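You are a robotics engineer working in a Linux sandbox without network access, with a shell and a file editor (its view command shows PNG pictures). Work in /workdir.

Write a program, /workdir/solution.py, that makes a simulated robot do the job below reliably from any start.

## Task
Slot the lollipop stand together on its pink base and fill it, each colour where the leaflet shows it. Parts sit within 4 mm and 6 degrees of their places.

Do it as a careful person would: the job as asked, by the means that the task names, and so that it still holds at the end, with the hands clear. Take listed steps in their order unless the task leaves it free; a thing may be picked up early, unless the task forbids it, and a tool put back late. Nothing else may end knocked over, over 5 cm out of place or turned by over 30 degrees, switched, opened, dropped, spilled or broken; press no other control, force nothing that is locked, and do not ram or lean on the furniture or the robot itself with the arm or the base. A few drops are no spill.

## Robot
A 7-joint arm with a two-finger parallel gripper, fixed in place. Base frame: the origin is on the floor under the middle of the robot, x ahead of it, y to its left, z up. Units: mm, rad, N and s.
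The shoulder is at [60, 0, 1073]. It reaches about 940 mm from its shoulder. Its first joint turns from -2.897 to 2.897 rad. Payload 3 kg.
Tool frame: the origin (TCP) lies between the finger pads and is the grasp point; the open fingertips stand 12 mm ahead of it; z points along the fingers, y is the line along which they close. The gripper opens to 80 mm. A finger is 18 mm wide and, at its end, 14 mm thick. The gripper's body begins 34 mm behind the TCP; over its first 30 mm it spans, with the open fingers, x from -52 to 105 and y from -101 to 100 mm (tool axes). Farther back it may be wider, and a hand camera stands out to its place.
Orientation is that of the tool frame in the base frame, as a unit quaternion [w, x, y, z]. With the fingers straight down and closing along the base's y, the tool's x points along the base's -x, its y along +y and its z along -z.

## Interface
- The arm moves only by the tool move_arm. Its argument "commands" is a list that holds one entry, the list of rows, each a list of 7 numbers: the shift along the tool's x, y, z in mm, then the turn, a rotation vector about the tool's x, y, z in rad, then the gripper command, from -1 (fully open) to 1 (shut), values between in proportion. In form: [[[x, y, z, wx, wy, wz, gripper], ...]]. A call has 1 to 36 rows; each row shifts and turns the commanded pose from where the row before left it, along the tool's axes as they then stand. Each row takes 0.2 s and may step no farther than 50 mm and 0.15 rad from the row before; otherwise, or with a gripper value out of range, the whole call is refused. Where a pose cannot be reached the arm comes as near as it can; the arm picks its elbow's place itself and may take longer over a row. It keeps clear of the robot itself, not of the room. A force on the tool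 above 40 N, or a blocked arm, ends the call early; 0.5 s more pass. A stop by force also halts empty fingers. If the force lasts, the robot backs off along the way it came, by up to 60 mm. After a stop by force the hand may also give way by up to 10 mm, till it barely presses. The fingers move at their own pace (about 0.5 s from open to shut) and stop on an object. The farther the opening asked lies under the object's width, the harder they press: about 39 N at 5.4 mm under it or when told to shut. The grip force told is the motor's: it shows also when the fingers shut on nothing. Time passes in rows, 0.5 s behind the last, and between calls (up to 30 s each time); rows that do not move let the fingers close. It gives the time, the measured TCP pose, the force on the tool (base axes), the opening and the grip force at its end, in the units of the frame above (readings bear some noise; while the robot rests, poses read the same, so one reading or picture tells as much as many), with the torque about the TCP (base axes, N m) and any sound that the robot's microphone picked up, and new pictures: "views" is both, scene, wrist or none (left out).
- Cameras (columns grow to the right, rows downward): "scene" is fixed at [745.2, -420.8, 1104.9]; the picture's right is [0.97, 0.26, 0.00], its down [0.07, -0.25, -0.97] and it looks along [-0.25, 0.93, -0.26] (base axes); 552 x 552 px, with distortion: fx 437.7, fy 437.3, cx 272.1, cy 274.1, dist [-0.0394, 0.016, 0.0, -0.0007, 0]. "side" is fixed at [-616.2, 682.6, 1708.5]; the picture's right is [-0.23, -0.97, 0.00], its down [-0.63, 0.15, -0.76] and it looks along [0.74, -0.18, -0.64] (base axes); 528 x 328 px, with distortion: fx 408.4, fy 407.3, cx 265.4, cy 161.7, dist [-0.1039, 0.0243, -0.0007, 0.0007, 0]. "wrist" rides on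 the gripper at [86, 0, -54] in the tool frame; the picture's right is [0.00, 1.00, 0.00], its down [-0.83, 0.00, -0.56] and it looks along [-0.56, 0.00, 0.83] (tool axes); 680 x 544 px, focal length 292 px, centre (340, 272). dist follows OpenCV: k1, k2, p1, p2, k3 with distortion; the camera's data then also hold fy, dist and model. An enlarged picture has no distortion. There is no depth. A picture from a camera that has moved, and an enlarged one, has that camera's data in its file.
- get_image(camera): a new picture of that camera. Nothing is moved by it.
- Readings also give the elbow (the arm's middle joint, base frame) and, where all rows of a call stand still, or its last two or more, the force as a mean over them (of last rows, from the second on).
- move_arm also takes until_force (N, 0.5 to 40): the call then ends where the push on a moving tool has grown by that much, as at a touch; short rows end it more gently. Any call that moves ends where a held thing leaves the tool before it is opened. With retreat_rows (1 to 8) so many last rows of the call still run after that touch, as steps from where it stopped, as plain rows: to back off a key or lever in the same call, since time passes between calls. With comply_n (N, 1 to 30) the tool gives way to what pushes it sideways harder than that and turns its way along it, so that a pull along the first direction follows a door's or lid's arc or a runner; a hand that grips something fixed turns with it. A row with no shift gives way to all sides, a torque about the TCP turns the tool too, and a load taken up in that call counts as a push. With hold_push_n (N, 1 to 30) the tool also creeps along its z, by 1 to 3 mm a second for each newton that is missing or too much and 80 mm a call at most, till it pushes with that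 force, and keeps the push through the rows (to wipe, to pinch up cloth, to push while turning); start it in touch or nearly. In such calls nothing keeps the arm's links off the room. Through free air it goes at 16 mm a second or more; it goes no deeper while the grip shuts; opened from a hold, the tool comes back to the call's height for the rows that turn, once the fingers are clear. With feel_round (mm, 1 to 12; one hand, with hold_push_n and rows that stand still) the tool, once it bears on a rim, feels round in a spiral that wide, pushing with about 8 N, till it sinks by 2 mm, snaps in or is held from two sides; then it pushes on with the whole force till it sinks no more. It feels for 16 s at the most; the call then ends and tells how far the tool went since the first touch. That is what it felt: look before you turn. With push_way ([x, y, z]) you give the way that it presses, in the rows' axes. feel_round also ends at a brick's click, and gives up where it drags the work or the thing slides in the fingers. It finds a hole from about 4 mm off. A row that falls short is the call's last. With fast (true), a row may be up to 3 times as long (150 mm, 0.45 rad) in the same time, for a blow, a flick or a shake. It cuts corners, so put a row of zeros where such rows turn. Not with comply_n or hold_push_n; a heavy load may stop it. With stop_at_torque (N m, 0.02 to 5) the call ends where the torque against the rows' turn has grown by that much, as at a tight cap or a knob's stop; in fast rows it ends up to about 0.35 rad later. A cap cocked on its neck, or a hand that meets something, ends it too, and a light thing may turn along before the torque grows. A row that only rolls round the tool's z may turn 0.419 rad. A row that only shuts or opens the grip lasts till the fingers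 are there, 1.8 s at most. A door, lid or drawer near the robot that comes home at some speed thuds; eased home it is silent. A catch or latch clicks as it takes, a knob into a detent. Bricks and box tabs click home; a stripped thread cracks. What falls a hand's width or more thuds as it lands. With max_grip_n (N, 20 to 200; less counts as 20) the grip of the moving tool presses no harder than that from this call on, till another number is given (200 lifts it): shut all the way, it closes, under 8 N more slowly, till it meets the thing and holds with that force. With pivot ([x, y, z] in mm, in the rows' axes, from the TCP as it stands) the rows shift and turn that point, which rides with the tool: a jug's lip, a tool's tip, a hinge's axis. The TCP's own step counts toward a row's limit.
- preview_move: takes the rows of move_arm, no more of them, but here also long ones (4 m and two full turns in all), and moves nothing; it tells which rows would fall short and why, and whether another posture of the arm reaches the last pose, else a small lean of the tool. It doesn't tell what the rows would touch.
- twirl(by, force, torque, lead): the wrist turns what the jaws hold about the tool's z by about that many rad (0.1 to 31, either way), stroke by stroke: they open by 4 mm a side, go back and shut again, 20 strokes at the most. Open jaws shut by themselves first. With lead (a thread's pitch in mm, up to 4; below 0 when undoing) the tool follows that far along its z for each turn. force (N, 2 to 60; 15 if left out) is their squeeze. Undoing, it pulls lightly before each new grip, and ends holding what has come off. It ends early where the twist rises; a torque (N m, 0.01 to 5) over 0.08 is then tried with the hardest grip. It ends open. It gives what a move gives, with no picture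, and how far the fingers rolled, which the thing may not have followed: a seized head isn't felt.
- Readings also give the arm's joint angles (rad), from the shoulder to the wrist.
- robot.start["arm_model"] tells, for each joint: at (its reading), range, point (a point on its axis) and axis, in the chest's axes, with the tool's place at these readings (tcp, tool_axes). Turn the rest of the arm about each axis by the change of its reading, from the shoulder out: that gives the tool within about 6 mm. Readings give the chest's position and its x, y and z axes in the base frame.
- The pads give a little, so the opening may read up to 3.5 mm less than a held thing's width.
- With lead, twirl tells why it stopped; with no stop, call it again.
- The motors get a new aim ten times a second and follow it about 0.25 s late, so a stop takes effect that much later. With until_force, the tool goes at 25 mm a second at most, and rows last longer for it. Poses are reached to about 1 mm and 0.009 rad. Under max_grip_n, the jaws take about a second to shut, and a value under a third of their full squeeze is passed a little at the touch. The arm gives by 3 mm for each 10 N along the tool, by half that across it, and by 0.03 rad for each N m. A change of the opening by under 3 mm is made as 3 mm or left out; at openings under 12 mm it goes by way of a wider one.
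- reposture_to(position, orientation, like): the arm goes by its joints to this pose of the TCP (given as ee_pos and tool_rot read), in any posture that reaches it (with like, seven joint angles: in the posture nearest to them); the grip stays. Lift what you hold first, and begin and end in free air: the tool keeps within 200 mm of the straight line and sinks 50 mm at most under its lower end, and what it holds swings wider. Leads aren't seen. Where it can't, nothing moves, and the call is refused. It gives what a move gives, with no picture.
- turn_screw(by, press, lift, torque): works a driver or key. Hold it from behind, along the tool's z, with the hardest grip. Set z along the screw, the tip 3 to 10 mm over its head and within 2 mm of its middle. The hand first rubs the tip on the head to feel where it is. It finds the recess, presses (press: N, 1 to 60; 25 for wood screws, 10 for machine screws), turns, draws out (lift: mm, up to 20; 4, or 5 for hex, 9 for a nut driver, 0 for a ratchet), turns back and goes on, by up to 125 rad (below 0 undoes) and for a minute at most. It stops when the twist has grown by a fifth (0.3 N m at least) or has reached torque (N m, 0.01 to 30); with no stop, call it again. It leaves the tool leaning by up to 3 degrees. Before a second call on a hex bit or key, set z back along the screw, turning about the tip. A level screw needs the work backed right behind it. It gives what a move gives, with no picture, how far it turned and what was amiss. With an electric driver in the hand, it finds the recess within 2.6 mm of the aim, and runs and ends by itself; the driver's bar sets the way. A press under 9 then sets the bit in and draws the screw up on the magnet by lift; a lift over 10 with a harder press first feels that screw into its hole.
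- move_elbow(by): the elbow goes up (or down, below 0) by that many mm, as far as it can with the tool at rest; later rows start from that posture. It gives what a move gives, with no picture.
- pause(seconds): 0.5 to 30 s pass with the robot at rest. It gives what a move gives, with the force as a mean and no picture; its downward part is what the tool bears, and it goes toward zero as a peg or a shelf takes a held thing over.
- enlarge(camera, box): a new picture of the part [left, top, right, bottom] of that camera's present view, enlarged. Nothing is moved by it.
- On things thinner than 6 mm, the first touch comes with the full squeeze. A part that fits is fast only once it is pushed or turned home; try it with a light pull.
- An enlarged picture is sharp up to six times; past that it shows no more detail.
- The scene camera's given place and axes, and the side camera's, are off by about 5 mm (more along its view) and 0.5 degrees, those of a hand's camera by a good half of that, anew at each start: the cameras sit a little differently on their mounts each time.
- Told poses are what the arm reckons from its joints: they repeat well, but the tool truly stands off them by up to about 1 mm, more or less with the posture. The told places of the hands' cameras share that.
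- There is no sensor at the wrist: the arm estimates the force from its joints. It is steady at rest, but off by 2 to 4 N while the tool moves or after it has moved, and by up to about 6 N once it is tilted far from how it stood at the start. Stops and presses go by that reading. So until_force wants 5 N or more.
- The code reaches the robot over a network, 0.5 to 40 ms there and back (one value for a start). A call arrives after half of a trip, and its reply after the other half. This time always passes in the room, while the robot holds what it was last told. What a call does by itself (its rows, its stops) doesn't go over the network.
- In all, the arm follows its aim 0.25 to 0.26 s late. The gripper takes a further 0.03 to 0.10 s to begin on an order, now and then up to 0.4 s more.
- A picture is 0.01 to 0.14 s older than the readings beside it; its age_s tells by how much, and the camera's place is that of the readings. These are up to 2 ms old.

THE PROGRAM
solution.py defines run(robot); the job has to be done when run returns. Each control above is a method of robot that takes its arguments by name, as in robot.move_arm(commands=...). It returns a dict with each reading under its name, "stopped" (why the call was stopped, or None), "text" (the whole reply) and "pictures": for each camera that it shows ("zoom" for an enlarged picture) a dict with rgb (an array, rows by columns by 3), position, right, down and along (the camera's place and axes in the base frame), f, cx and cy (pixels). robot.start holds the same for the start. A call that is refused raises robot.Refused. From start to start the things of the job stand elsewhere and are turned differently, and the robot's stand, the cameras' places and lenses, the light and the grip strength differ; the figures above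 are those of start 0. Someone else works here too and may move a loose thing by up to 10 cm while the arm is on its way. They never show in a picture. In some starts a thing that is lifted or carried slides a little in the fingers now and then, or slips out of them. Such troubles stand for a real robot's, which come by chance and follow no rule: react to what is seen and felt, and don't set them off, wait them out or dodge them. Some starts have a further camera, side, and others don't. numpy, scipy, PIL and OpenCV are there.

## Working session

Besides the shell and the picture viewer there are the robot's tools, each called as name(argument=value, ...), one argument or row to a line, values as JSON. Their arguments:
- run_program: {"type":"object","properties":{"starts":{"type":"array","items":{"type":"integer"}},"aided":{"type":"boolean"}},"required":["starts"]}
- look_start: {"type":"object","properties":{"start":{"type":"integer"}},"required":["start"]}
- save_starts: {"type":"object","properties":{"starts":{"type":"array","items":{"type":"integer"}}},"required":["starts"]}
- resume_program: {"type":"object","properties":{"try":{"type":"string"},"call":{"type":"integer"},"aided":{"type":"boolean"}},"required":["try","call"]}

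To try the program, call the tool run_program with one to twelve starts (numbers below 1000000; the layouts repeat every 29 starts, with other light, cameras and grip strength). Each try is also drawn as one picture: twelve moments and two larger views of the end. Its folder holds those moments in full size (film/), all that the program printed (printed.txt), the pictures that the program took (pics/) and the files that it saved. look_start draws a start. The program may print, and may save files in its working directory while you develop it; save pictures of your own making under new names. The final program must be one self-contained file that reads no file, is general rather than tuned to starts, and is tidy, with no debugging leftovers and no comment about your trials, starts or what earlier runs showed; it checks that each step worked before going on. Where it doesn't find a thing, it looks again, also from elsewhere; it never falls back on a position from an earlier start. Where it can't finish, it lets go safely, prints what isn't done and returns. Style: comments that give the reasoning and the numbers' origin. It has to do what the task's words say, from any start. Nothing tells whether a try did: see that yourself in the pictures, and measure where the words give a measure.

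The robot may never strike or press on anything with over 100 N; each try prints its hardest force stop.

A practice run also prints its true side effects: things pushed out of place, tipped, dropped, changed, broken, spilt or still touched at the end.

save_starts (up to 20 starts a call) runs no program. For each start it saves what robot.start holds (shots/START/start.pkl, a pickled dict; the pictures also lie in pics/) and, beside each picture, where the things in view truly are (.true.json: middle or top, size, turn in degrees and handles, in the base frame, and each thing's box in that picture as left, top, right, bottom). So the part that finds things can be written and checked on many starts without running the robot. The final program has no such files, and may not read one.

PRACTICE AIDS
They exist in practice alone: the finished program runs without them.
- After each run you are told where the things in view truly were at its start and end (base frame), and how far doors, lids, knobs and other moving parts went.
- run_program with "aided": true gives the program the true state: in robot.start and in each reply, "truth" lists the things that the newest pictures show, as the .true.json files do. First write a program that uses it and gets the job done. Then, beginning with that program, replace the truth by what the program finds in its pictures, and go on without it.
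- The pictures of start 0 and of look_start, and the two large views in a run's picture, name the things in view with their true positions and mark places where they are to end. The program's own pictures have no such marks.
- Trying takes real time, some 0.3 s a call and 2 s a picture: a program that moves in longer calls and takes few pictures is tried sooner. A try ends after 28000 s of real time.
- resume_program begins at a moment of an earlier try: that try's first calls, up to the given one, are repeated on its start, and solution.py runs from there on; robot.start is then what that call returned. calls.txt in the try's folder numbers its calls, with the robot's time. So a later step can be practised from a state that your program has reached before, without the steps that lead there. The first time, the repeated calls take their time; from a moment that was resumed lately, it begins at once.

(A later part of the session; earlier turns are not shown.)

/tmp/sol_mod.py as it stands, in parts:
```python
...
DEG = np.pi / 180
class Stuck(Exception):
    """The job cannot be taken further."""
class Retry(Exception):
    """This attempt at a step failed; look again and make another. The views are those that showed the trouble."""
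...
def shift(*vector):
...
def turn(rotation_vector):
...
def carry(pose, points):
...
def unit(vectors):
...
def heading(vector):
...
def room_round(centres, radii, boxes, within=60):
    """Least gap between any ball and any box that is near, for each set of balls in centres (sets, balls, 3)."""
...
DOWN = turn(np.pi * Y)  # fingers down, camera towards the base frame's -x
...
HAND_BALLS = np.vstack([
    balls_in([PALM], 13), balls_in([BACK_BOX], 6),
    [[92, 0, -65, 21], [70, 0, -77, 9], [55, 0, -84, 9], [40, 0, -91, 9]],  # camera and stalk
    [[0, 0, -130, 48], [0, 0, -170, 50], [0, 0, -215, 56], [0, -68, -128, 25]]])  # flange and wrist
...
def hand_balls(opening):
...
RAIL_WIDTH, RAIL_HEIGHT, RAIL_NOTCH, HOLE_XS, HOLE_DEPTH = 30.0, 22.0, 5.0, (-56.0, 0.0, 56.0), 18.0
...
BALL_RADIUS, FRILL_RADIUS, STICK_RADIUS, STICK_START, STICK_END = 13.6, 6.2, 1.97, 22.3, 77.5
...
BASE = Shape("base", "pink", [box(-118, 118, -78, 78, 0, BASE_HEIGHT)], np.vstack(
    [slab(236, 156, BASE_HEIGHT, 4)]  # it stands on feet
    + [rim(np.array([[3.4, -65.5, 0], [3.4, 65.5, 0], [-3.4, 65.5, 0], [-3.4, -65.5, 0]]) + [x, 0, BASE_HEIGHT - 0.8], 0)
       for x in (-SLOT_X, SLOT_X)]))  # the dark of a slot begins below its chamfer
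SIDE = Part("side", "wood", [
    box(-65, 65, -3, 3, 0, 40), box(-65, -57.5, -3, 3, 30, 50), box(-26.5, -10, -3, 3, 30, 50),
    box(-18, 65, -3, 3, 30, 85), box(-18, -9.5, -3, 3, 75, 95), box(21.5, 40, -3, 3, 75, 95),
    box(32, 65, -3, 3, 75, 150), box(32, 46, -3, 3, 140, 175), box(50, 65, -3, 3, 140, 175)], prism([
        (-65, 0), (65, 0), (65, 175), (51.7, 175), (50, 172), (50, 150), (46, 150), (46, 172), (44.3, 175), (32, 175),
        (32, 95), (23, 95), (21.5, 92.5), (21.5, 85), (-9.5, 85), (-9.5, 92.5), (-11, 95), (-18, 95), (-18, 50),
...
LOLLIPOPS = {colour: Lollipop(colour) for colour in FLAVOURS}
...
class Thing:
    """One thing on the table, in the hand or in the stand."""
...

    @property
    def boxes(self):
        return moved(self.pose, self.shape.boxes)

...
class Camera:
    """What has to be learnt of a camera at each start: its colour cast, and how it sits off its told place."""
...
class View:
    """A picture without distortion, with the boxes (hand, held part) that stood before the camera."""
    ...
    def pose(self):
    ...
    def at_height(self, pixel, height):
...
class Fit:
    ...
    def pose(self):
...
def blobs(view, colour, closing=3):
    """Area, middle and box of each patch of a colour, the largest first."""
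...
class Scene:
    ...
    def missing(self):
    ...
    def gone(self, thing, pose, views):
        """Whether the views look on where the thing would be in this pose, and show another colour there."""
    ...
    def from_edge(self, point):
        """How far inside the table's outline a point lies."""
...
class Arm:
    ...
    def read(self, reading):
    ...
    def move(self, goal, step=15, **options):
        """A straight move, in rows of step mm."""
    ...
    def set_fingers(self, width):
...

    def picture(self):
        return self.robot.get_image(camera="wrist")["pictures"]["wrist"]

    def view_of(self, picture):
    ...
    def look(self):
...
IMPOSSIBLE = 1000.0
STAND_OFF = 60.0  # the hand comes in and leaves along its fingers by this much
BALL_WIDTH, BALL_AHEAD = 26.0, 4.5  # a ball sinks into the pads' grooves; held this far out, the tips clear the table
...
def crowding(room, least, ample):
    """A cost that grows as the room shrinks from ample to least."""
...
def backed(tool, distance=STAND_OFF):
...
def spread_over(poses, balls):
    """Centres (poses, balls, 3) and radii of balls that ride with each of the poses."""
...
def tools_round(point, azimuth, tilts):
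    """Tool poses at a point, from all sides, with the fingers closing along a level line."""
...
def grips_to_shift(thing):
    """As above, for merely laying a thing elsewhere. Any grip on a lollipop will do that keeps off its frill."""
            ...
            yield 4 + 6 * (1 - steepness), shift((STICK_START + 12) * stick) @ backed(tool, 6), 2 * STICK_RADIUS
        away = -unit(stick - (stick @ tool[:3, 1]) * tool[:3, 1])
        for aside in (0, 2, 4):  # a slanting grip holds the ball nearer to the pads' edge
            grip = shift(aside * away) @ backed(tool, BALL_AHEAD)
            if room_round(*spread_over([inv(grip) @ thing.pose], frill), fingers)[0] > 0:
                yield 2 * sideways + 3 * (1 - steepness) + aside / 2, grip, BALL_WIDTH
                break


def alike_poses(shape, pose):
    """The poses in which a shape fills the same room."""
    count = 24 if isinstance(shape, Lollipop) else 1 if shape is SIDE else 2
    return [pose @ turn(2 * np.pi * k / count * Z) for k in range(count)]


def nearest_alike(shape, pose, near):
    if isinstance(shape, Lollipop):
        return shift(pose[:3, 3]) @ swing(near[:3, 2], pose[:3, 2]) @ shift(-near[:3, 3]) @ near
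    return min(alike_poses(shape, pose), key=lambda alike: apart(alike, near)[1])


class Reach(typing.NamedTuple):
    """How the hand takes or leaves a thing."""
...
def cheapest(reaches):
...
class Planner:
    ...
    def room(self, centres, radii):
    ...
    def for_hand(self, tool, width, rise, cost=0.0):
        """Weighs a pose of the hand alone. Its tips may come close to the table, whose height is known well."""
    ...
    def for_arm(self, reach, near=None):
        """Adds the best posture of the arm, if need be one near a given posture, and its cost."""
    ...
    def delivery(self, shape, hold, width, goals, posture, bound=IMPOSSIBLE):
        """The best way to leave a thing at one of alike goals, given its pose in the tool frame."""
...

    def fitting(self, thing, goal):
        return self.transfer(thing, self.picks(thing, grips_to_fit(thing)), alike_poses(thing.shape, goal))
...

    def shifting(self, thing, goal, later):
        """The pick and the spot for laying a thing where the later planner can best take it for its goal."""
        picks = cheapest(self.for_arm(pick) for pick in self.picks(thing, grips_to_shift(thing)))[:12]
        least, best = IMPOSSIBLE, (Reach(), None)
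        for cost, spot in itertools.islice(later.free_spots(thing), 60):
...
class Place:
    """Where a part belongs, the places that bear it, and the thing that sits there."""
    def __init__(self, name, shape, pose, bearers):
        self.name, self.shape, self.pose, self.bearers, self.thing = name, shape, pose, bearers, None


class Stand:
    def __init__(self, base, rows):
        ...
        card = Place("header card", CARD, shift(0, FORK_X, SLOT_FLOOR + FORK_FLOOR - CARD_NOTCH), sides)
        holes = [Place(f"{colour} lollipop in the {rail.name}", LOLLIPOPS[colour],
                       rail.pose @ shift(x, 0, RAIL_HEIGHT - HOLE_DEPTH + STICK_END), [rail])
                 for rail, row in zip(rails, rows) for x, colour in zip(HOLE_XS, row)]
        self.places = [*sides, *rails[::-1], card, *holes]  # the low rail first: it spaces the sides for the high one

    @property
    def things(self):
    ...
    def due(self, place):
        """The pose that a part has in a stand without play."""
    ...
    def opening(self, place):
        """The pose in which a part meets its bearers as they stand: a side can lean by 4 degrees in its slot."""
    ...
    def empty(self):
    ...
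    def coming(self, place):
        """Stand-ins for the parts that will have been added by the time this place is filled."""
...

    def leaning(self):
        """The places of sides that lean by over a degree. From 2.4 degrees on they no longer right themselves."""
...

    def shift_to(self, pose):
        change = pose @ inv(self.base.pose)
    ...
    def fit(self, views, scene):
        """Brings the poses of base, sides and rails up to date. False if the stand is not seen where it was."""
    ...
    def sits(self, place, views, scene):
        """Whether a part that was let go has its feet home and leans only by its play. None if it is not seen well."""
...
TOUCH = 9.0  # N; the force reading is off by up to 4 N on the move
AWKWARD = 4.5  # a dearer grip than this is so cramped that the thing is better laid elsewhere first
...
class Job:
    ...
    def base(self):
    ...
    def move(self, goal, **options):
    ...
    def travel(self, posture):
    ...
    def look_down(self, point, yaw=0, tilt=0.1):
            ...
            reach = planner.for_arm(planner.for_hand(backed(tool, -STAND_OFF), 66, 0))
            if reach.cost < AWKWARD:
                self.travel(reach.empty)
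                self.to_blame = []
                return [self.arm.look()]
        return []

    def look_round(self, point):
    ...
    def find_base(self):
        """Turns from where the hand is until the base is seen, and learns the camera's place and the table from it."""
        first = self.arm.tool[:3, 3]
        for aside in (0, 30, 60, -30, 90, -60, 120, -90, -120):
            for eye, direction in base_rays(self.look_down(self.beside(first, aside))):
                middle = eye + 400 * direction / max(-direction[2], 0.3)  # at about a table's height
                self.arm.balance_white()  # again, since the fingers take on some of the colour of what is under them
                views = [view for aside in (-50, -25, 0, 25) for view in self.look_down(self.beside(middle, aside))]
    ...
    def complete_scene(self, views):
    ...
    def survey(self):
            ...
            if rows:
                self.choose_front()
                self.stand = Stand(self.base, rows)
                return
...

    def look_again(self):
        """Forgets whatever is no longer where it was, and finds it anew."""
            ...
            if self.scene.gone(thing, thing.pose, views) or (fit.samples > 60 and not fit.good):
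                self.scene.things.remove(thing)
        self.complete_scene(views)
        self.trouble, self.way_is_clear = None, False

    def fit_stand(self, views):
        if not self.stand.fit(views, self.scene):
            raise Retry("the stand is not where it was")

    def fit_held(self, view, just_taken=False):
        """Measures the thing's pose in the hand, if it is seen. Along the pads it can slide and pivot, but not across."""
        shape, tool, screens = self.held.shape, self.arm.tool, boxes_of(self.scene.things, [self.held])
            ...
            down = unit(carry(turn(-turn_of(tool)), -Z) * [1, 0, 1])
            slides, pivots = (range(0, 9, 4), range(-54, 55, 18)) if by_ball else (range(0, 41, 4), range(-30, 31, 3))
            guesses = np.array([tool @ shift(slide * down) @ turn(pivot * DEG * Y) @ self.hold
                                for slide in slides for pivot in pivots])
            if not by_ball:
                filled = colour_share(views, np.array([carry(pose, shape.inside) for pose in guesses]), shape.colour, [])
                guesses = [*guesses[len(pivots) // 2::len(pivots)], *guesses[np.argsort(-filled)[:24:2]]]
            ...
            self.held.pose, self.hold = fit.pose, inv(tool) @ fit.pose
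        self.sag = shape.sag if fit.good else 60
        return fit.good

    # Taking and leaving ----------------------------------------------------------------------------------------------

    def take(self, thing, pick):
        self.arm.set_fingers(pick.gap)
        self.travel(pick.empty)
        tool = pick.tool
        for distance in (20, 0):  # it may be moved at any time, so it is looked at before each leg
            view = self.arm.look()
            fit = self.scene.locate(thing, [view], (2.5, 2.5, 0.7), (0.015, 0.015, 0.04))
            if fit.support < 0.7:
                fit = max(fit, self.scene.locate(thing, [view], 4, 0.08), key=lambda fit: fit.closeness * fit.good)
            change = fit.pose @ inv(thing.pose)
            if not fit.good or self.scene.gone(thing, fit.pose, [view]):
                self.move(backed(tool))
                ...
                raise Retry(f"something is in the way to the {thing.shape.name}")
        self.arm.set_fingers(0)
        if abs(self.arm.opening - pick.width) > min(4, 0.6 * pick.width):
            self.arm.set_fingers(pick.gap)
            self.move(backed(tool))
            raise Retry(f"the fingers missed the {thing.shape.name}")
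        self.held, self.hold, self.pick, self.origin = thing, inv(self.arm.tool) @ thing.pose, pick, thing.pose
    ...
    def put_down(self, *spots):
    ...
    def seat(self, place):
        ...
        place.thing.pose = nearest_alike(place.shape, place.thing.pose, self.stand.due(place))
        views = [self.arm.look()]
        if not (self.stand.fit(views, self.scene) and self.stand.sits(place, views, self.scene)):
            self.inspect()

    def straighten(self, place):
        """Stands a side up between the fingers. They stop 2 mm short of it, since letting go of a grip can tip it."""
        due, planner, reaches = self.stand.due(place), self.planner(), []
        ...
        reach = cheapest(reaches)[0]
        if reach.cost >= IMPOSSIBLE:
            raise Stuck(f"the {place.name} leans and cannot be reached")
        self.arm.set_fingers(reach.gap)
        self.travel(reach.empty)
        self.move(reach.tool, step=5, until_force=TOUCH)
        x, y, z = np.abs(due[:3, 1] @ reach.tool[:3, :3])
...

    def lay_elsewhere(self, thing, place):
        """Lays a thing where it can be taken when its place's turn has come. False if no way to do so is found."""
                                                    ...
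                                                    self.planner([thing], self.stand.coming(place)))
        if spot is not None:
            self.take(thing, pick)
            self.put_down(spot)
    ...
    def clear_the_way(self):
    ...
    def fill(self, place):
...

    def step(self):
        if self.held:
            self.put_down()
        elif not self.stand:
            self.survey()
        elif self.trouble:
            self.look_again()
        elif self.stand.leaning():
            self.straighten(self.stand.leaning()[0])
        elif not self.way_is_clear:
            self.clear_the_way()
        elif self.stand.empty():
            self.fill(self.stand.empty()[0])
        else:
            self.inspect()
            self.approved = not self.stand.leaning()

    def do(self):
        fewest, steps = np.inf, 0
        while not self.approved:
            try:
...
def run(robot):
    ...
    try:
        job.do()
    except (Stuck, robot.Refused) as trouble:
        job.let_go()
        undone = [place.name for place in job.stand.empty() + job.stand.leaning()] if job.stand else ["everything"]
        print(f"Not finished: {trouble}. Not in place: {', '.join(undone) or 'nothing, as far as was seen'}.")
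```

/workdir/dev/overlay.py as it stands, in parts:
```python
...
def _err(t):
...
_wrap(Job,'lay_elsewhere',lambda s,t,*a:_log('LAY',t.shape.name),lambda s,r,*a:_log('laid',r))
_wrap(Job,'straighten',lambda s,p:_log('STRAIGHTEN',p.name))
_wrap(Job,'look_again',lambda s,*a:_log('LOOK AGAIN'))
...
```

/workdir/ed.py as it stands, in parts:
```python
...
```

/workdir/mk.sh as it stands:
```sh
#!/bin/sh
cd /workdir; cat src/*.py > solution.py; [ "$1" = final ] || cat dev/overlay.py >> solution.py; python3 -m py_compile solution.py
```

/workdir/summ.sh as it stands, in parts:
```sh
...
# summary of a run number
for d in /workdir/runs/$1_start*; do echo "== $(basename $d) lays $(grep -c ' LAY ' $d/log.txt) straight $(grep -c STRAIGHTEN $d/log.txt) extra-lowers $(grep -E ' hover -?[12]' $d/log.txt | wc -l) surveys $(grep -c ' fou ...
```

```bash
cd /workdir && python3 - <<'E'
from ed import *
between('g','''        away = -unit(stick - (stick @ tool[:3, 1]) * tool[:3, 1])
''','''

def alike_poses''','''        away = -unit(stick - (stick @ tool[:3, 1]) * tool[:3, 1])
        for aside in (0, 2, 4):  # a slanting grip holds the ball nearer to the pads' edge, and past 45 degrees poorly
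            grip = shift(aside * away) @ backed(tool, BALL_AHEAD)
            if (room_round(*spread_over([inv(grip) @ thing.pose], frill), fingers)[0] > 0
                    and room_round(*spread_over([grip], HAND_BALLS), thing.boxes)[0] > 4):
                yield 2 * sideways + 4 * (sideways > 0.75) + 3 * (1 - steepness) + aside / 2, grip, BALL_WIDTH
                break


def tools_to_push(thing, way):
    """Cost and pose of the shut fingers behind a lollipop's ball: down by the table, or just over the frill."""
    frame = shift(thing.pose[:3, 3]) @ turn(heading(way) * Z)
    stances = [(roll, pitch, -7) for roll in (0, -20, 20) for pitch in (0, -20, 20)] + [(0, 0, 5.5), (0, 20, 5.5)]
    for (roll, pitch, height), quarter, aside in itertools.product(stances, range(4), (0, -3, 3)):
        attitude = turn(DEG * (roll * X + pitch * Y)) @ turn(quarter * np.pi / 2 * Z) @ DOWN
        ahead, _, below = np.abs(attitude[:3, :2]) @ [9, 14]  # how far the tips' corners stand out from their middle
        tool = frame @ shift(-BALL_RADIUS - 5 - ahead, aside, height + below) @ backed(attitude, 12)
        if room_round(*spread_over([tool, backed(tool, 20)], hand_balls(0)), thing.boxes).min() > 0.5:
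            yield (abs(roll) + abs(pitch)) / 30 + abs(aside) / 6 + 0.3 * (quarter % 2) + 0.5 * (height > 0), tool
''')
between('g','''    def shifting(self, thing, goal, later):''','''        least, best = IMPOSSIBLE, (Reach(), None)''','''    def strokes(self, thing):
        """Cost and vector of each straight slide that leaves a lollipop's ball with more room for a finger."""
        lengths = np.arange(0, 160, 5)
        for way in map(level, np.arange(0, 360, 5) * DEG):
            centres, radii = spread_over([shift(length * way) @ thing.pose for length in lengths], thing.shape.balls)
            rooms = room_round(centres, radii, self.boxes)
            inside = np.array([self.scene.from_edge(ball) for ball in centres[:, 0]])
            passable = np.logical_and.accumulate((rooms > min(rooms[0], 0) - 1) & (inside >= min(inside[0], 50)))
            gained = np.where(passable, np.minimum(room_round(centres[:, :1], radii[:1], self.boxes), 28), -99)
            if gained.max() > gained[0] + 6:
                length = lengths[np.argmax(gained)]
                yield length / 50 + (28 - gained.max()) / 4, (length + 5) * way

    def pushing(self, thing):
        """The reach and the stroke by which the shut fingers best slide a lollipop out into the open."""
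        best = Reach(), None
        for effort, stroke in sorted(self.strokes(thing), key=lambda entry: entry[0]):
            for cost, tool in tools_to_push(thing, stroke) if effort + 1 < best[0].cost else ():
                if self.room(*spread_over([tool, shift(stroke) @ tool], hand_balls(0))).min() < 1:
                    continue
                way = [shift(share * stroke) @ backed(tool, distance)
                       for share in np.linspace(0, 1, 12) for distance in (0, 25, STAND_OFF)]
                cost += effort + crowding(room_round(*spread_over(way, hand_balls(0)), self.boxes).min(), 1, 8)
                if cost + 1 < best[0].cost and self.for_arm(Reach(0, shift(stroke) @ tool)).cost < AWKWARD:
                    best = min(best, (self.for_arm(Reach(cost, tool)), stroke), key=lambda push: push[0].cost)
        return best

    def shifting(self, thing, picks, goal, later):
        """The pick and the spot for laying a thing where the later planner can best take it for its goal."""
''')
sub('g','''    def fitting(self, thing, goal):''','''    def ease_of(self, shape, goal):
        """The cost of leaving a lollipop at a goal, from the best of some usual grips."""
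        holds = {aside: inv(backed(DOWN @ turn(aside * DEG * X) @ turn(-42 * DEG * Y), BALL_AHEAD))
                 for aside in (0, -22, 22)}
        return min(abs(aside) / 22 + self.delivery(shape, hold, BALL_WIDTH, alike_poses(shape, goal), None).cost
                   for aside, hold in holds.items())

    def fitting(self, thing, goal):''')

# stand
sub('h','''        self.name, self.shape, self.pose, self.bearers, self.thing = name, shape, pose, bearers, None
''','''        self.name, self.shape, self.pose, self.bearers, self.thing = name, shape, pose, bearers, None
        self.nudges_left = 4  # for setting its thing straight
''')
between('h','''        holes = [Place(f"{colour} lollipop''','''
    @property
    def things''','''        holes = [Place(f"{colour} lollipop in the {rail.name}", LOLLIPOPS[colour],
                       rail.pose @ shift(x, 0, RAIL_HEIGHT - HOLE_DEPTH + STICK_END), [rail])
                 for rail, row in zip(rails, rows)  # the far end of a row first, so that the hand need not reach over
                 for x, colour in sorted(zip(HOLE_XS, row), key=lambda hole: -norm(carry(base.pose, hole[0] * X)))]
        self.places = [*sides, *rails[::-1], card, *holes]  # the low rail first: it spaces the sides for the high one
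''')
between('h','''    def leaning(self):''','''    def shift_to''','''    def lean(self, place):
        """How far a lollipop's ball stands to the right of its hole and behind it."""
        return (place.thing.pose - self.opening(place))[:3, 3] @ self.base.pose[:3, :2]

    def leans(self, place):
        """A side no longer rights itself from 2.4 degrees on. A lollipop leans by 5 degrees against the middle of a
        wall of its hole, but can roll on into a corner, and passes 6 degrees once its ball has gone 4 mm that way."""
        if isinstance(place.shape, Lollipop):
            return np.abs(self.lean(place)).min() > 2.2
        return place.shape is SIDE and abs(place.thing.pose[:3, 2] @ self.base.pose[:3, 0]) > 1.2 * DEG

    def leaning(self):
        return [place for place in self.places if place.thing and self.leans(place)]

''')
E
cat > dev/t_lean.py <<'E'
import sys,os,re;sys.path.insert(0,'/workdir')
from tools import *
np.set_printoptions(precision=1,suppress=True,linewidth=200)
M=load();from sol_mod import *
R={'rel':{},'end':{}}
for d in sorted(sum([glob.glob(f'/workdir/runs/{r}*') for r in sys.argv[1:]],[])):
    s=os.path.basename(d);N=len(glob.glob(d+'/v*.pkl'));log=open(d+'/log.txt').read()
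    cases=[('rel',[int(n)]) for n in re.findall(r'RELEASE.*\n.*stand v \[(\d+)\].*\n.*fit (?:red|gre|yel)',log)]
    if 'Not finished' not in log: cases.append(('end',[N-2,N-1,N]))
    for kind,ns in cases:
        j,v,D=job_from(M,s,ns[-1]);V=[logged(M,s,n)[0] for n in ns];j.stand.fit(V,j.scene)
        tr=sum([logged(M,s,n)[2]['truth'] for n in ns],[])
        ps=[p for p in j.stand.places[5:] if p.thing]
        if kind=='rel': ps=[min(ps,key=lambda p:norm(p.thing.pose[:3,3]-(D['tool']@shift(64*Z))[:3,3]))] if ps else []
        for p in ps:
            ok=j.stand.sits(p,V,j.scene);t=min((t for t in tr if 'lolli' in t['name']),key=lambda t:norm(t['centre']-carry(p.thing.pose,-31.8*Z)))
            l=np.abs(j.stand.lean(p));R[kind].setdefault(t['tilt'],[]).append(round(l.min(),1) if ok else -1)
for k in R:
    for t in sorted(R[k]):
        a=np.sort(R[k][t]);print(k,t,len(a),a if len(a)<22 else (np.percentile(a,[10,50,75,90]),a[-10:],(a<0).sum()))
E
python3 dev/t_lean.py 027 032
```

```text
rel 3 2 [0.1 1.2]
rel 4 26 (array([0.1, 0.4, 0.7, 1.1]), array([0.6, 0.6, 0.7, 0.7, 0.7, 0.8, 1.1, 1.2, 1.5, 2.6]), np.int64(0))
rel 5 97 (array([0.1, 0.4, 0.7, 1.3]), array([1.3, 1.4, 1.5, 1.6, 1.6, 1.6, 1.7, 1.9, 2.3, 5.6]), np.int64(0))
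rel 6 3 [3.2 3.6 4.6]
rel 7 4 [3.4 4.7 5.2 5.3]
end 4 3 [0.3 0.5 0.7]
end 5 92 (array([0.2, 0.9, 1.6, 2.3]), array([2.3, 2.4, 2.5, 2.5, 2.9, 3. , 3.1, 3.3, 3.8, 3.9]), np.int64(3))
end 6 11 [2.8 3.6 3.8 4.3 4.4 4.5 4.7 4.8 4.9 5.  5.7]
end 7 8 [5.4 5.6 5.7 5.8 5.9 6.  6.1 6.5]
```

```bash
cd /workdir && python3 - <<'E'
from ed import *
sub('h','.min() > 2.2','.min() > 2.5')
sub('f','''    def picture(self):
        return self.robot.get_image(camera="wrist")["pictures"]["wrist"]
''','''    def picture(self, camera="wrist"):
        return self.robot.get_image(camera=camera)["pictures"][camera]
''')
sub('i','''            if reach.cost < AWKWARD:
                self.travel(reach.empty)
                self.to_blame = []
                return [self.arm.look()]
''','''            if reach.cost < AWKWARD:
                with contextlib.suppress(NoWay):
                    self.travel(reach.empty)
                    self.to_blame = []
                    return [self.arm.look()]
''')
between('i','''        """Turns from where the hand is until''','''            for eye, direction in base_rays''','''        """Looks round for the base, first where the room camera sees pink. Learns the camera's place and the table."""
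        overview, first = View(self.arm.picture("scene"), Camera()), self.arm.tool[:3, 3]
        for _, middle, _ in blobs(overview, "pink", 7)[:1]:
            first = overview.at_height(middle, self.arm.kinematics.shoulder[2] - 300)  # at about a table's height
        for aside in (0, 30, -30, 60, -60, 90, -90, 120, -120):
''')
sub('i','''                middle = eye + 400 * direction / max(-direction[2], 0.3)  # at about a table's height
''','''                middle = eye + 400 * direction / max(-direction[2], 0.3)
''')
between('i','''                self.choose_front()
''','''    def look_again''','''                self.choose_front(rows)
                self.stand = Stand(self.base, rows)
                return
        raise Stuck("the leaflet could not be read")

    def choose_front(self, rows):
        """The base is the same both ways round. The stand faces the arm or the lollipops, unless it is cramped so."""
        sweets = [thing.middle for thing in self.scene.things if isinstance(thing.shape, Lollipop)]
        front = unit(self.arm.kinematics.shoulder - self.base.middle)
        front += sum(0.1 * unit(sweet - self.base.middle) for sweet in sweets)
        parts = [thing for thing in self.scene.things if isinstance(thing.shape, Part)]

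        def cost(pose):
            stand = Stand(Thing(BASE, pose), rows)
            return 2.5 * (pose[:3, 1] @ front > 0) + max(
                self.planner(parts, stand.coming(place)).ease_of(place.shape, stand.due(place))
                for place in stand.places if isinstance(place.shape, Lollipop))

        self.base.pose = min(alike_poses(BASE, self.base.pose), key=cost)

''')
sub('i','''                self.scene.things.remove(thing)
        self.complete_scene(views)
''','''                self.scene.things.remove(thing)
        for place in self.stand.empty()[:1]:  # a part that slipped out may have fallen into its place
            if place.shape.name in self.scene.missing():
                place.thing = Thing(place.shape, self.stand.due(place))
                if self.stand.sits(place, views, self.scene):
                    self.scene.things.append(place.thing)
                else:
                    place.thing = None
        self.complete_scene(views)
''')
sub('i','''            slides, pivots = (range(0, 9, 4), range(-54, 55, 18)) if by_ball else (range(0, 41, 4), range(-30, 31, 3))
            guesses = np.array([tool @ shift(slide * down) @ turn(pivot * DEG * Y) @ self.hold
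                                for slide in slides for pivot in pivots])
            if not by_ball:
''','''            slides, pivots, twists = (((0, 5), range(-54, 55, 18), (0, -14, 14)) if by_ball
                                      else (range(0, 41, 4), range(-30, 31, 3), (0,)))
            guesses = np.array([tool @ shift(slide * down) @ turn(pivot * DEG * Y) @ turn(twist * DEG * Z) @ self.hold
                                for slide in slides for pivot in pivots for twist in twists])
            if not by_ball:
''')
sub('i','''        self.sag = shape.sag if fit.good else 60
        return fit.good
''','''        seen = fit.good or fit.share > 0.6  # most of its edges, though not all that a measurement needs
        self.sag = shape.sag if seen else 60
        return seen
''')
sub('i','''    def take(self, thing, pick):
        self.arm.set_fingers(pick.gap)
        self.travel(pick.empty)
        tool = pick.tool
''','''    def approach(self, thing, reach):
        self.arm.set_fingers(reach.gap)
        self.travel(reach.empty)
        tool = reach.tool
''')
sub('i','if not fit.good or self.scene.gone(thing, fit.pose, [view]):','if not fit.good or (fit.support < 0.85 and self.scene.gone(thing, fit.pose, [view])):')
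sub('i','''        self.arm.set_fingers(0)
        if abs(self.arm.opening - pick.width) > min(4, 0.6 * pick.width):
            self.arm.set_fingers(pick.gap)
            self.move(backed(tool))
''','''
    def take(self, thing, pick):
        self.approach(thing, pick)
        self.arm.set_fingers(0)
        if abs(self.arm.opening - pick.width) > min(4, 0.6 * pick.width):
            self.arm.set_fingers(pick.gap)
            self.move(backed(self.arm.aim))
''')
sub('i','''        views = [self.arm.look()]
        if not (self.stand.fit(views, self.scene) and self.stand.sits(place, views, self.scene)):
            self.inspect()

    def straighten(self, place):
''','''        self.check_seat(place)

    def check_seat(self, place):
        views = [self.arm.look()]
        if not (self.stand.fit(views, self.scene) and self.stand.sits(place, views, self.scene)):
            self.inspect()

    def straighten_lollipop(self, place):
        """Rolls a lollipop to the middle of a wall of its hole, between fingers that close to just its width."""
        planner, lean, options = self.planner([place.thing]), self.stand.lean(place), []
        for axis, way in enumerate(self.base.pose[:3, :2].T):
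            for tool in tools_round(place.thing.pose[:3, 3] - lean[axis] / 2 * way, heading(way), range(0, 61, 12)):
                askew = 1 - abs(tool[:3, 1] @ way)
                if askew < 0.15 and abs(lean[axis]) < abs(lean[1 - axis]) + 1.5:
                    reach = planner.for_hand(backed(tool, BALL_AHEAD), BALL_WIDTH + abs(lean[axis]), 0, 10 * askew)
                    options.append((planner.for_arm(reach, self.arm.posture), axis))
        reach, axis = min(options, key=lambda option: option[0].cost)
        if reach.cost < 2 * AWKWARD:
            self.approach(place.thing, reach)
            self.fit_stand([self.arm.look()])
            lean[axis] = 0
            ball = self.stand.opening(place)[:3, 3] + self.base.pose[:3, :2] @ lean
            self.move(self.arm.aim @ shift(carry(inv(self.arm.tool), ball) * Y), step=2)
            self.arm.set_fingers(2 * BALL_RADIUS + 0.3)
            self.arm.set_fingers(reach.gap - 4)
            self.move(backed(self.arm.aim), step=8)
            self.check_seat(place)

    def straighten_side(self, place):
''')
between('i','''        if reach.cost >= IMPOSSIBLE:
            raise Stuck(f"the {place.name} leans''','''        self.arm.set_fingers(reach.gap)
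        self.travel(reach.empty)
        self.move(reach.tool''','''        if reach.cost >= IMPOSSIBLE:
            return
''')
between('i','''    def lay_elsewhere(self, thing, place):''','''        if spot is not None:
            self.take''','''    def push_out(self, thing):
        """Slides a lollipop away from what keeps the fingers off it, if that can be done."""
        reach, stroke = self.planner([thing]).pushing(thing)
        if reach.cost < IMPOSSIBLE:
            self.approach(thing, reach)
            self.move(shift(stroke) @ self.arm.aim, step=4, until_force=TOUCH)
            self.move(shift(-3 * unit(stroke)) @ self.arm.aim)
            self.move(backed(self.arm.aim))
            self.scene.things.remove(thing)
            raise Retry(f"the {thing.shape.name} had to be pushed into the open")

    def lay_elsewhere(self, thing, place):
        """Lays a thing where it can be taken when its place's turn has come. False if no way to do so is found."""
        planner = self.planner([thing])
        picks = cheapest(map(planner.for_arm, planner.picks(thing, grips_to_shift(thing))))[:12] or [Reach()]
        if picks[0].cost > AWKWARD + 1 and isinstance(thing.shape, Lollipop):
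            self.push_out(thing)
        pick, spot = planner.shifting(thing, picks, self.stand.due(place),
                                      self.planner([thing], self.stand.coming(place)))
''')
between('i','''    def step(self):''','''    def do(self):''','''    def step(self):
        if self.held:
            self.put_down()
        elif not self.stand:
            self.survey()
        elif self.trouble:
            self.look_again()
        elif self.stand.to_straighten():
            place = self.stand.to_straighten()[0]
            place.nudges_left -= 1
            (self.straighten_side if place.shape is SIDE else self.straighten_lollipop)(place)
        elif not self.way_is_clear:
            self.clear_the_way()
        elif self.stand.empty():
            self.fill(self.stand.empty()[0])
        else:
            self.inspect()
            self.approved = not self.stand.to_straighten()

''')
sub('h','''    def leaning(self):
        return [place for place in self.places if place.thing and self.leans(place)]
''','''    def to_straighten(self):
        return [place for place in self.places if place.thing and place.nudges_left and self.leans(place)]
''')
between('i','''    try:
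        job.do()''',None,'''    try:
        job.do()
    except (Stuck, robot.Refused) as trouble:
        job.let_go()
        print(f"Not finished: {trouble}.")
    for place in job.stand.places if job.stand else ():
        if not place.thing or job.stand.leans(place):
            print(f"The {place.name} {'may lean too far' if place.thing else 'is not in place'}.")
''')
sub('dev/overlay.py','''_wrap(Job,'straighten',lambda s,p:_log('STRAIGHTEN',p.name))''','''_wrap(Job,'straighten_side',lambda s,p:_log('STRAIGHTEN',p.name))
_wrap(Job,'straighten_lollipop',lambda s,p:_log('TOUCHUP',p.name,s.stand.lean(p),_err(p.thing)[1:]),lambda s,r,p:_log('TOUCHED',s.stand.lean(p),_err(p.thing)[1:]))
_wrap(Planner,'pushing',after=lambda s,r,t:_log('PUSH',t.shape.name,t.pose[:3,3],'cost %.1f'%r[0].cost,r[1]))''')
E
sed -i 's/ extra-lowers/ touch $(grep -c TOUCHUP $d\/log.txt) push $(grep -c PUSH $d\/log.txt) xl/' summ.sh
cat > dev/t_push.py <<'E'
import sys,time;sys.path.insert(0,'/workdir')
from tools import *
M=load();from sol_mod import *
np.set_printoptions(precision=1,suppress=True,linewidth=200)
rows=(['green','red','yellow'],['red','yellow','green'])
for s in map(int,sys.argv[1:]):
    j=lib_job(M,s);old=j.base.pose;t0=time.time();j.choose_front(rows)
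    if old[:3,0]@j.base.pose[:3,0]<0: print(s,'FLIP %.1fs'%(time.time()-t0))
    for t in j.scene.things:
        if isinstance(t.shape,Lollipop):
            P=j.planner([t])
            if room_round(t.pose[None,None,:3,3],np.zeros(1),P.boxes)[0]>40: continue
            picks=cheapest(map(P.for_arm,P.picks(t,grips_to_shift(t))[:30]))
            if picks[0].cost>5.5:
                t0=time.time();r,st=P.pushing(t)
                print(s,t.shape.name[:3],t.pose[:3,3],'grip %.1f push %.1f'%(picks[0].cost,r.cost),*(() if st is None or r.cost>999 else ('len %.0f along stick %.1f'%(norm(st),-unit(st)@t.pose[:3,2]),'tip h %.0f'%(carry(r.tool,12*Z)[2]-j.scene.table_height),r.tool[:3,2])),'%.1fs'%(time.time()-t0))
E
python3 dev/t_push.py $(seq 0 28)
```

```text
4 red [621.6 187.4 753.5] grip 5.6 push 3.6 len 30 along stick -0.6 tip h 22 [-0.   0.3 -0.9] 2.8s
16 red [514.8 382.7 754. ] grip 10.9 push 6.3 len 75 along stick -1.0 tip h 19 [ 0. -0. -1.] 4.3s
17 gre [550.2 200.3 753.7] grip 7.6 push 3.2 len 55 along stick 0.9 tip h 7 [ 0.  0. -1.] 2.5s
22 gre [679.3 105.3 753.7] grip 1000.0 push 7.1 len 105 along stick 1.0 tip h 10 [-0.2  0.3 -0.9] 3.6s
```

```bash
cd /workdir && ./mk.sh && python3 - <<'E'
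import ast,builtins,sys
sys.path.insert(0,'/workdir')
from tools import *
s=src('abcdefghij');t=ast.parse(s)
names={n.id for n in ast.walk(t) if isinstance(n,ast.Name) and isinstance(n.ctx,ast.Load)}
defd={n.id for n in ast.walk(t) if isinstance(n,ast.Name) and not isinstance(n.ctx,ast.Load)}|{n.name for n in ast.walk(t) if isinstance(n,(ast.FunctionDef,ast.ClassDef,ast.ExceptHandler))}|{n.arg for n in ast.walk(t) if isinstance(n,ast.arg)}|{a.asname or a.name for n in ast.walk(t) if isinstance(n,(ast.Import,ast.ImportFrom)) for a in n.names}
print(names-defd-set(dir(builtins)))
E
cat > dev/lint.py <<'E'
import ast,builtins,sys,symtable,re
sys.path.insert(0,'/workdir')
from tools import *
s=src('abcdefghij');t=ast.parse(s);top=symtable.symtable(s,'s','exec')
G={x.get_name() for x in top.get_symbols() if x.is_assigned() or x.is_imported() or x.is_namespace()}|set(dir(builtins))
def refs(tb): return {x.get_name() for x in tb.get_symbols() if x.is_referenced()}|{r for c in tb.get_children() for r in refs(c)}
def walk(tb):
    for x in tb.get_symbols():
        if x.is_global() and x.is_referenced() and x.get_name() not in G: print('undefined',tb.get_name(),x.get_name())
        if tb.get_type()=='function' and x.is_local() and x.get_name() not in refs(tb)|{'_','self','.0'}: print('unused local',tb.get_name(),x.get_name())
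    for c in tb.get_children(): walk(c)
walk(top)
attrs={n.attr for n in ast.walk(t) if isinstance(n,ast.Attribute) and isinstance(n.ctx,ast.Load)}
defs={n.name for n in ast.walk(t) if isinstance(n,ast.FunctionDef)}|{n.attr for n in ast.walk(t) if isinstance(n,ast.Attribute) and isinstance(n.ctx,ast.Store)}
print('unused',(defs|G-set(dir(builtins)))-attrs-refs(top)-{'__init__','run'})
own={n.attr for n in ast.walk(t) if isinstance(n,ast.Attribute) and re.fullmatch(r'(self|job)(\.(arm|stand|scene|kinematics))*|planner|place|thing',ast.unparse(n.value))}
print('unknown attr',own-defs)
print('long',[i+1 for i,l in enumerate(s.split('\n')) if len(l)>120],'lines',s.count('\n'))
E
python3 dev/lint.py
```

```text
set()
unused local moved pose
unused local finger_boxes inner
unused local notched height
unused local notched notch
unused local rim lean
unused local boxes_of but
unused local slopes poses
unused local genexpr name
unused local arrange change
unused local base_rays height
unused local table_outline stats
unused local matches which
unused local all shape
unused local find_racked holder
unused local find_racked groove
unused local genexpr points
unused local stick_ways flank
unused local read_leaflet leaflet
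unused local read_leaflet views
unused local read_leaflet spots
unused local read_leaflet z
unused local read_leaflet x
unused local pass_through grip
unused local move change
unused local balance_white s
unused local balance_white out
unused local tools_round point
unused local tools_round azimuth
unused local tools_round tilts
unused local grips_to_fit heights
unused local alike_poses pose
unused local rise_for pose
unused local free_spots flat
unused local opening foot
unused local planner but
unused local fit_held down
unused local fit_held twists
unused local clear_the_way goal
unused local clear_the_way coming
unused {'rim', 'force'}
unknown attr {'STRAIGHT_ELBOW', 'AXES', 'WRIST', 'FOREARM', 'CELL', 'UPPER_ARM', 'CHOICES', 'PROFILE'}
long [412, 779, 852, 964, 997, 1223, 1225, 1601, 1623, 1686, 1881] lines 1940
```

```bash
cd /workdir && sed -i "/unused local/d; s/own-defs)/{a for a in own-defs if not a.isupper()})/" dev/lint.py && python3 dev/lint.py
```

```text
unused {'rim', 'force'}
unknown attr set()
long [412, 779, 852, 964, 997, 1223, 1225, 1601, 1623, 1686, 1881] lines 1940
```

run_program(
  starts=[51,45,75,57,91,67],
  aided=true,
)

```text
start 51: the program ran to its end; ended at 820 s after 527 calls; force stops 0; side effects: none; picture: runs/033_start51/film.png
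truly, at the start (base frame, mm): stand base middle [470.0, 387.0, 752.0], turned -43.0 degrees; stepped side middle [292.0, 638.0, 833.0], turned -49.0 degrees; stepped side middle [378.0, 607.0, 833.0], turned 131.0 degrees; drilled rail middle [176.0, 516.0, 751.0], turned 119.0 degrees; drilled rail middle [338.0, 276.0, 751.0], turned 147.0 degrees; header card middle [286.0, 579.0, 792.0], turned -49.0 degrees; red lollipop middle [735.0, 88.0, 748.0], turned -30.0 degrees; yellow lollipop middle [610.0, 52.0, 748.0], turned 91.0 degrees; green lollipop middle [477.0, 163.0, 748.0], turned -28.0 degrees; green lollipop middle [701.0, 129.0, 748.0], turned -33.0 degrees; red lollipop middle [740.0, 193.0, 749.0], turned 135.0 degrees; yellow lollipop middle [662.0, 286.0, 748.0], turned -122.0 degrees; drilled block middle [608.0, 184.0, 754.0], turned -45.0 degrees
truly, at the end (base frame, mm): stand base middle [470.0, 387.0, 752.0], turned -43.0 degrees; stepped side middle [403.0, 450.0, 837.0], turned 47.0 degrees; stepped side middle [538.0, 325.0, 837.0], turned 47.0 degrees; drilled rail middle [475.0, 392.0, 841.0], turned -43.0 degrees; drilled rail middle [442.0, 358.0, 796.0], turned -43.0 degrees; header card middle [504.0, 423.0, 934.0], turned 137.0 degrees; red lollipop middle [477.0, 395.0, 881.0], turned 120.0 degrees; yellow lollipop middle [445.0, 360.0, 836.0], turned 120.0 degrees; green lollipop middle [437.0, 432.0, 881.0], turned 126.0 degrees; green lollipop middle [485.0, 323.0, 836.0], turned -124.0 degrees; red lollipop middle [404.0, 398.0, 836.0], turned 74.0 degrees; yellow lollipop middle [518.0, 358.0, 881.0], turned 137.0 degrees; drilled block middle [608.0, 184.0, 754.0], turned -45.0 degrees; leaflet middle [865.0, 398.0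, 873.0], turned -51.0 degrees
Trying again: the green lollipop had to be pushed into the open
Trying again: the yellow lollipop has slipped out
t 819.9 calls 527 pics 160 cpu 85

start 45: the program ran to its end; ended at 825 s after 548 calls; force stops 0; side effects: none; picture: runs/033_start45/film.png
truly, at the start (base frame, mm): stand base middle [436.0, 566.0, 752.0], turned 44.0 degrees; stepped side middle [204.0, 715.0, 833.0], turned -11.0 degrees; stepped side middle [291.0, 742.0, 833.0], turned 169.0 degrees; drilled rail middle [86.0, 620.0, 751.0], turned -49.0 degrees; drilled rail middle [306.0, 355.0, 751.0], turned -44.0 degrees; header card middle [235.0, 664.0, 792.0], turned -11.0 degrees; red lollipop middle [540.0, 401.0, 748.0], turned -58.0 degrees; yellow lollipop middle [650.0, 184.0, 748.0], turned 145.0 degrees; green lollipop middle [445.0, 283.0, 748.0], turned -137.0 degrees; green lollipop middle [435.0, 220.0, 748.0], turned -122.0 degrees; red lollipop middle [551.0, 142.0, 748.0], turned 174.0 degrees; yellow lollipop middle [719.0, 190.0, 748.0], turned 90.0 degrees; panel holder middle [243.0, 707.0, 753.0], turned -11.0 degrees
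truly, at the end (base frame, mm): stand base middle [436.0, 566.0, 752.0], turned 44.0 degrees; stepped side middle [369.0, 503.0, 837.0], turned 134.0 degrees; stepped side middle [502.0, 630.0, 837.0], turned 134.0 degrees; drilled rail middle [431.0, 571.0, 841.0], turned -136.0 degrees; drilled rail middle [464.0, 536.0, 796.0], turned 44.0 degrees; header card middle [403.0, 601.0, 934.0], turned -136.0 degrees; red lollipop middle [429.0, 573.0, 881.0], turned -142.0 degrees; yellow lollipop middle [471.0, 613.0, 881.0], turned -47.0 degrees; green lollipop middle [388.0, 535.0, 881.0], turned -150.0 degrees; green lollipop middle [507.0, 572.0, 836.0], turned -165.0 degrees; red lollipop middle [422.0, 500.0, 836.0], turned -168.0 degrees; yellow lollipop middle [467.0, 534.0, 836.0], turned -179.0 degrees; drilled block middle [573.0, 290.0, 754.0], turned -45.0 degrees; leaflet middle [823.0, 392.0, 873.0], turned -50.0 degrees
Trying again: the yellow lollipop has slipped out
Trying again: the red lollipop had to be pushed into the open
Trying again: the rail has slipped out
Trying again: the rail has slipped out
Trying again: the red lollipop has slipped out
t 824.7 calls 548 pics 177 cpu 105

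start 75: the program ran to its end; ended at 76 s after 37 calls; force stops 0; side effects: none; picture: runs/033_start75/film.png
truly, at the start (base frame, mm): stand base middle [485.0, 461.0, 752.0], turned -43.0 degrees; stepped side middle [297.0, 739.0, 833.0], turned -69.0 degrees; stepped side middle [366.0, 680.0, 833.0], turned 111.0 degrees; drilled rail middle [152.0, 553.0, 751.0], turned -58.0 degrees; drilled rail middle [439.0, 277.0, 751.0], turned 133.0 degrees; header card middle [270.0, 687.0, 792.0], turned -69.0 degrees; red lollipop middle [600.0, 76.0, 748.0], turned 48.0 degrees; yellow lollipop middle [734.0, 288.0, 748.0], turned 118.0 degrees; green lollipop middle [571.0, 176.0, 748.0], turned -130.0 degrees; green lollipop middle [831.0, 211.0, 748.0], turned 10.0 degrees; red lollipop middle [760.0, 157.0, 748.0], turned 13.0 degrees; yellow lollipop middle [663.0, 360.0, 748.0], turned 89.0 degrees; drilled block middle [643.0, 219.0, 754.0], turned -45.0 degrees
truly, at the end (base frame, mm): stand base middle [485.0, 461.0, 752.0], turned -43.0 degrees; stepped side middle [297.0, 739.0, 833.0], turned -69.0 degrees; stepped side middle [366.0, 680.0, 833.0], turned 111.0 degrees; drilled rail middle [152.0, 553.0, 751.0], turned -58.0 degrees; drilled rail middle [439.0, 277.0, 751.0], turned 133.0 degrees; header card middle [270.0, 687.0, 792.0], turned -69.0 degrees; red lollipop middle [600.0, 76.0, 748.0], turned 48.0 degrees; yellow lollipop middle [734.0, 288.0, 748.0], turned 118.0 degrees; green lollipop middle [571.0, 176.0, 748.0], turned -130.0 degrees; green lollipop middle [831.0, 211.0, 748.0], turned 10.0 degrees; red lollipop middle [760.0, 157.0, 748.0], turned 13.0 degrees; yellow lollipop middle [663.0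, 360.0, 748.0], turned 89.0 degrees; drilled block middle [643.0, 219.0, 754.0], turned -45.0 degrees; leaflet middle [846.0, 474.0, 873.0], turned -52.0 degrees
Not finished: the leaflet could not be read.
t 76.2 calls 37 pics 13 cpu 25

start 57: the program ran to its end; ended at 76 s after 43 calls; force stops 0; side effects: none; picture: runs/033_start57/film.png
truly, at the start (base frame, mm): stand base middle [524.0, 568.0, 752.0], turned -137.0 degrees; stepped side middle [323.0, 743.0, 833.0], turned -22.0 degrees; stepped side middle [414.0, 754.0, 833.0], turned 158.0 degrees; drilled rail middle [223.0, 633.0, 751.0], turned 126.0 degrees; drilled rail middle [352.0, 371.0, 751.0], turned -45.0 degrees; header card middle [344.0, 687.0, 792.0], turned -22.0 degrees; red lollipop middle [666.0, 141.0, 748.0], turned 109.0 degrees; yellow lollipop middle [545.0, 399.0, 748.0], turned -62.0 degrees; green lollipop middle [537.0, 280.0, 748.0], turned 4.0 degrees; green lollipop middle [772.0, 235.0, 748.0], turned -39.0 degrees; red lollipop middle [498.0, 259.0, 748.0], turned -65.0 degrees; yellow lollipop middle [555.0, 236.0, 748.0], turned -61.0 degrees
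truly, at the end (base frame, mm): stand base middle [524.0, 568.0, 752.0], turned -137.0 degrees; stepped side middle [323.0, 743.0, 833.0], turned -22.0 degrees; stepped side middle [414.0, 754.0, 833.0], turned 158.0 degrees; drilled rail middle [223.0, 633.0, 751.0], turned 126.0 degrees; drilled rail middle [352.0, 371.0, 751.0], turned -45.0 degrees; header card middle [344.0, 687.0, 792.0], turned -22.0 degrees; red lollipop middle [666.0, 141.0, 748.0], turned 109.0 degrees; yellow lollipop middle [545.0, 399.0, 748.0], turned -62.0 degrees; green lollipop middle [537.0, 280.0, 748.0], turned 4.0 degrees; green lollipop middle [772.0, 235.0, 748.0], turned -39.0 degrees; red lollipop middle [498.0, 259.0, 748.0], turned -65.0 degrees; yellow lollipop middle [555.0, 236.0, 748.0], turned -61.0 degrees; leaflet middle [863.0, 406.0, 873.0], turned -36.0 degrees; drilled block middle [643.0, 290.0, 754.0], turned -45.0 degrees
Not finished: the leaflet could not be read.
t 76.4 calls 43 pics 13 cpu 20

start 91: the program ran to its end; ended at 701 s after 489 calls; force stops 0; side effects: none; picture: runs/033_start91/film.png
truly, at the start (base frame, mm): stand base middle [399.0, 555.0, 752.0], turned -47.0 degrees; stepped side middle [172.0, 763.0, 833.0], turned -45.0 degrees; stepped side middle [260.0, 738.0, 833.0], turned 135.0 degrees; drilled rail middle [41.0, 733.0, 751.0], turned 145.0 degrees; drilled rail middle [193.0, 548.0, 751.0], turned 148.0 degrees; header card middle [169.0, 703.0, 792.0], turned -45.0 degrees; red lollipop middle [604.0, 455.0, 748.0], turned -160.0 degrees; yellow lollipop middle [612.0, 325.0, 793.0], turned -19.0 degrees; green lollipop middle [267.0, 405.0, 749.0], turned -38.0 degrees; green lollipop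 middle [615.0, 208.0, 748.0], turned 110.0 degrees; red lollipop middle [593.0, 204.0, 749.0], turned 34.0 degrees; yellow lollipop middle [335.0, 345.0, 748.0], turned -100.0 degrees; panel holder middle [200.0, 735.0, 753.0], turned -45.0 degrees
truly, at the end (base frame, mm): stand base middle [399.0, 555.0, 752.0], turned -47.0 degrees; stepped side middle [337.0, 622.0, 837.0], turned 43.0 degrees; stepped side middle [462.0, 488.0, 837.0], turned 43.0 degrees; drilled rail middle [404.0, 559.0, 841.0], turned 133.0 degrees; drilled rail middle [369.0, 527.0, 796.0], turned 133.0 degrees; header card middle [434.0, 587.0, 934.0], turned -47.0 degrees; red lollipop middle [333.0, 571.0, 836.0], turned 145.0 degrees; yellow lollipop middle [444.0, 521.0, 881.0], turned -7.0 degrees; green lollipop middle [409.0, 488.0, 836.0], turned 60.0 degrees; green lollipop middle [369.0, 602.0, 881.0], turned 133.0 degrees; red lollipop middle [406.0, 561.0, 881.0], turned 75.0 degrees; yellow lollipop middle [372.0, 528.0, 836.0], turned 109.0 degrees; drilled block middle [544.0, 341.0, 754.0], turned -36.0 degrees; leaflet middle [762.0, 527.0, 873.0], turned -46.0 degrees
Trying again: the red lollipop had to be pushed into the open
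Trying again: something is in the way to the green lollipop
t 700.8 calls 489 pics 159 cpu 73

start 67: the program ran to its end; ended at 845 s after 579 calls; force stops 0; side effects: none; picture: runs/033_start67/film.png
truly, at the start (base frame, mm): stand base middle [508.0, 601.0, 752.0], turned 52.0 degrees; stepped side middle [215.0, 724.0, 833.0], turned -13.0 degrees; stepped side middle [303.0, 749.0, 833.0], turned 167.0 degrees; drilled rail middle [146.0, 552.0, 751.0], turned 154.0 degrees; drilled rail middle [419.0, 413.0, 751.0], turned -25.0 degrees; header card middle [245.0, 672.0, 792.0], turned -13.0 degrees; red lollipop middle [714.0, 288.0, 748.0], turned -160.0 degrees; yellow lollipop middle [805.0, 173.0, 748.0], turned -124.0 degrees; green lollipop middle [483.0, 236.0, 748.0], turned 40.0 degrees; green lollipop middle [553.0, 427.0, 748.0], turned 28.0 degrees; red lollipop middle [620.0, 354.0, 748.0], turned 67.0 degrees; yellow lollipop middle [604.0, 99.0, 748.0], turned -80.0 degrees; drilled block middle [608.0, 255.0, 754.0], turned -45.0 degrees
truly, at the end (base frame, mm): stand base middle [508.0, 601.0, 752.0], turned 52.0 degrees; stepped side middle [451.0, 529.0, 837.0], turned 142.0 degrees; stepped side middle [565.0, 673.0, 837.0], turned 142.0 degrees; drilled rail middle [540.0, 576.0, 796.0], turned 52.0 degrees; drilled rail middle [503.0, 605.0, 841.0], turned 52.0 degrees; header card middle [470.0, 631.0, 934.0], turned -128.0 degrees; red lollipop middle [503.0, 534.0, 836.0], turned -167.0 degrees; yellow lollipop middle [538.0, 579.0, 836.0], turned -174.0 degrees; green lollipop middle [577.0, 617.0, 836.0], turned -174.0 degrees; green lollipop middle [466.0, 564.0, 881.0], turned -173.0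 degrees; red lollipop middle [505.0, 603.0, 881.0], turned -165.0 degrees; yellow lollipop middle [540.0, 647.0, 881.0], turned -161.0 degrees; leaflet middle [861.0, 383.0, 873.0], turned -39.0 degrees
t 845.0 calls 579 pics 184 cpu 83
```

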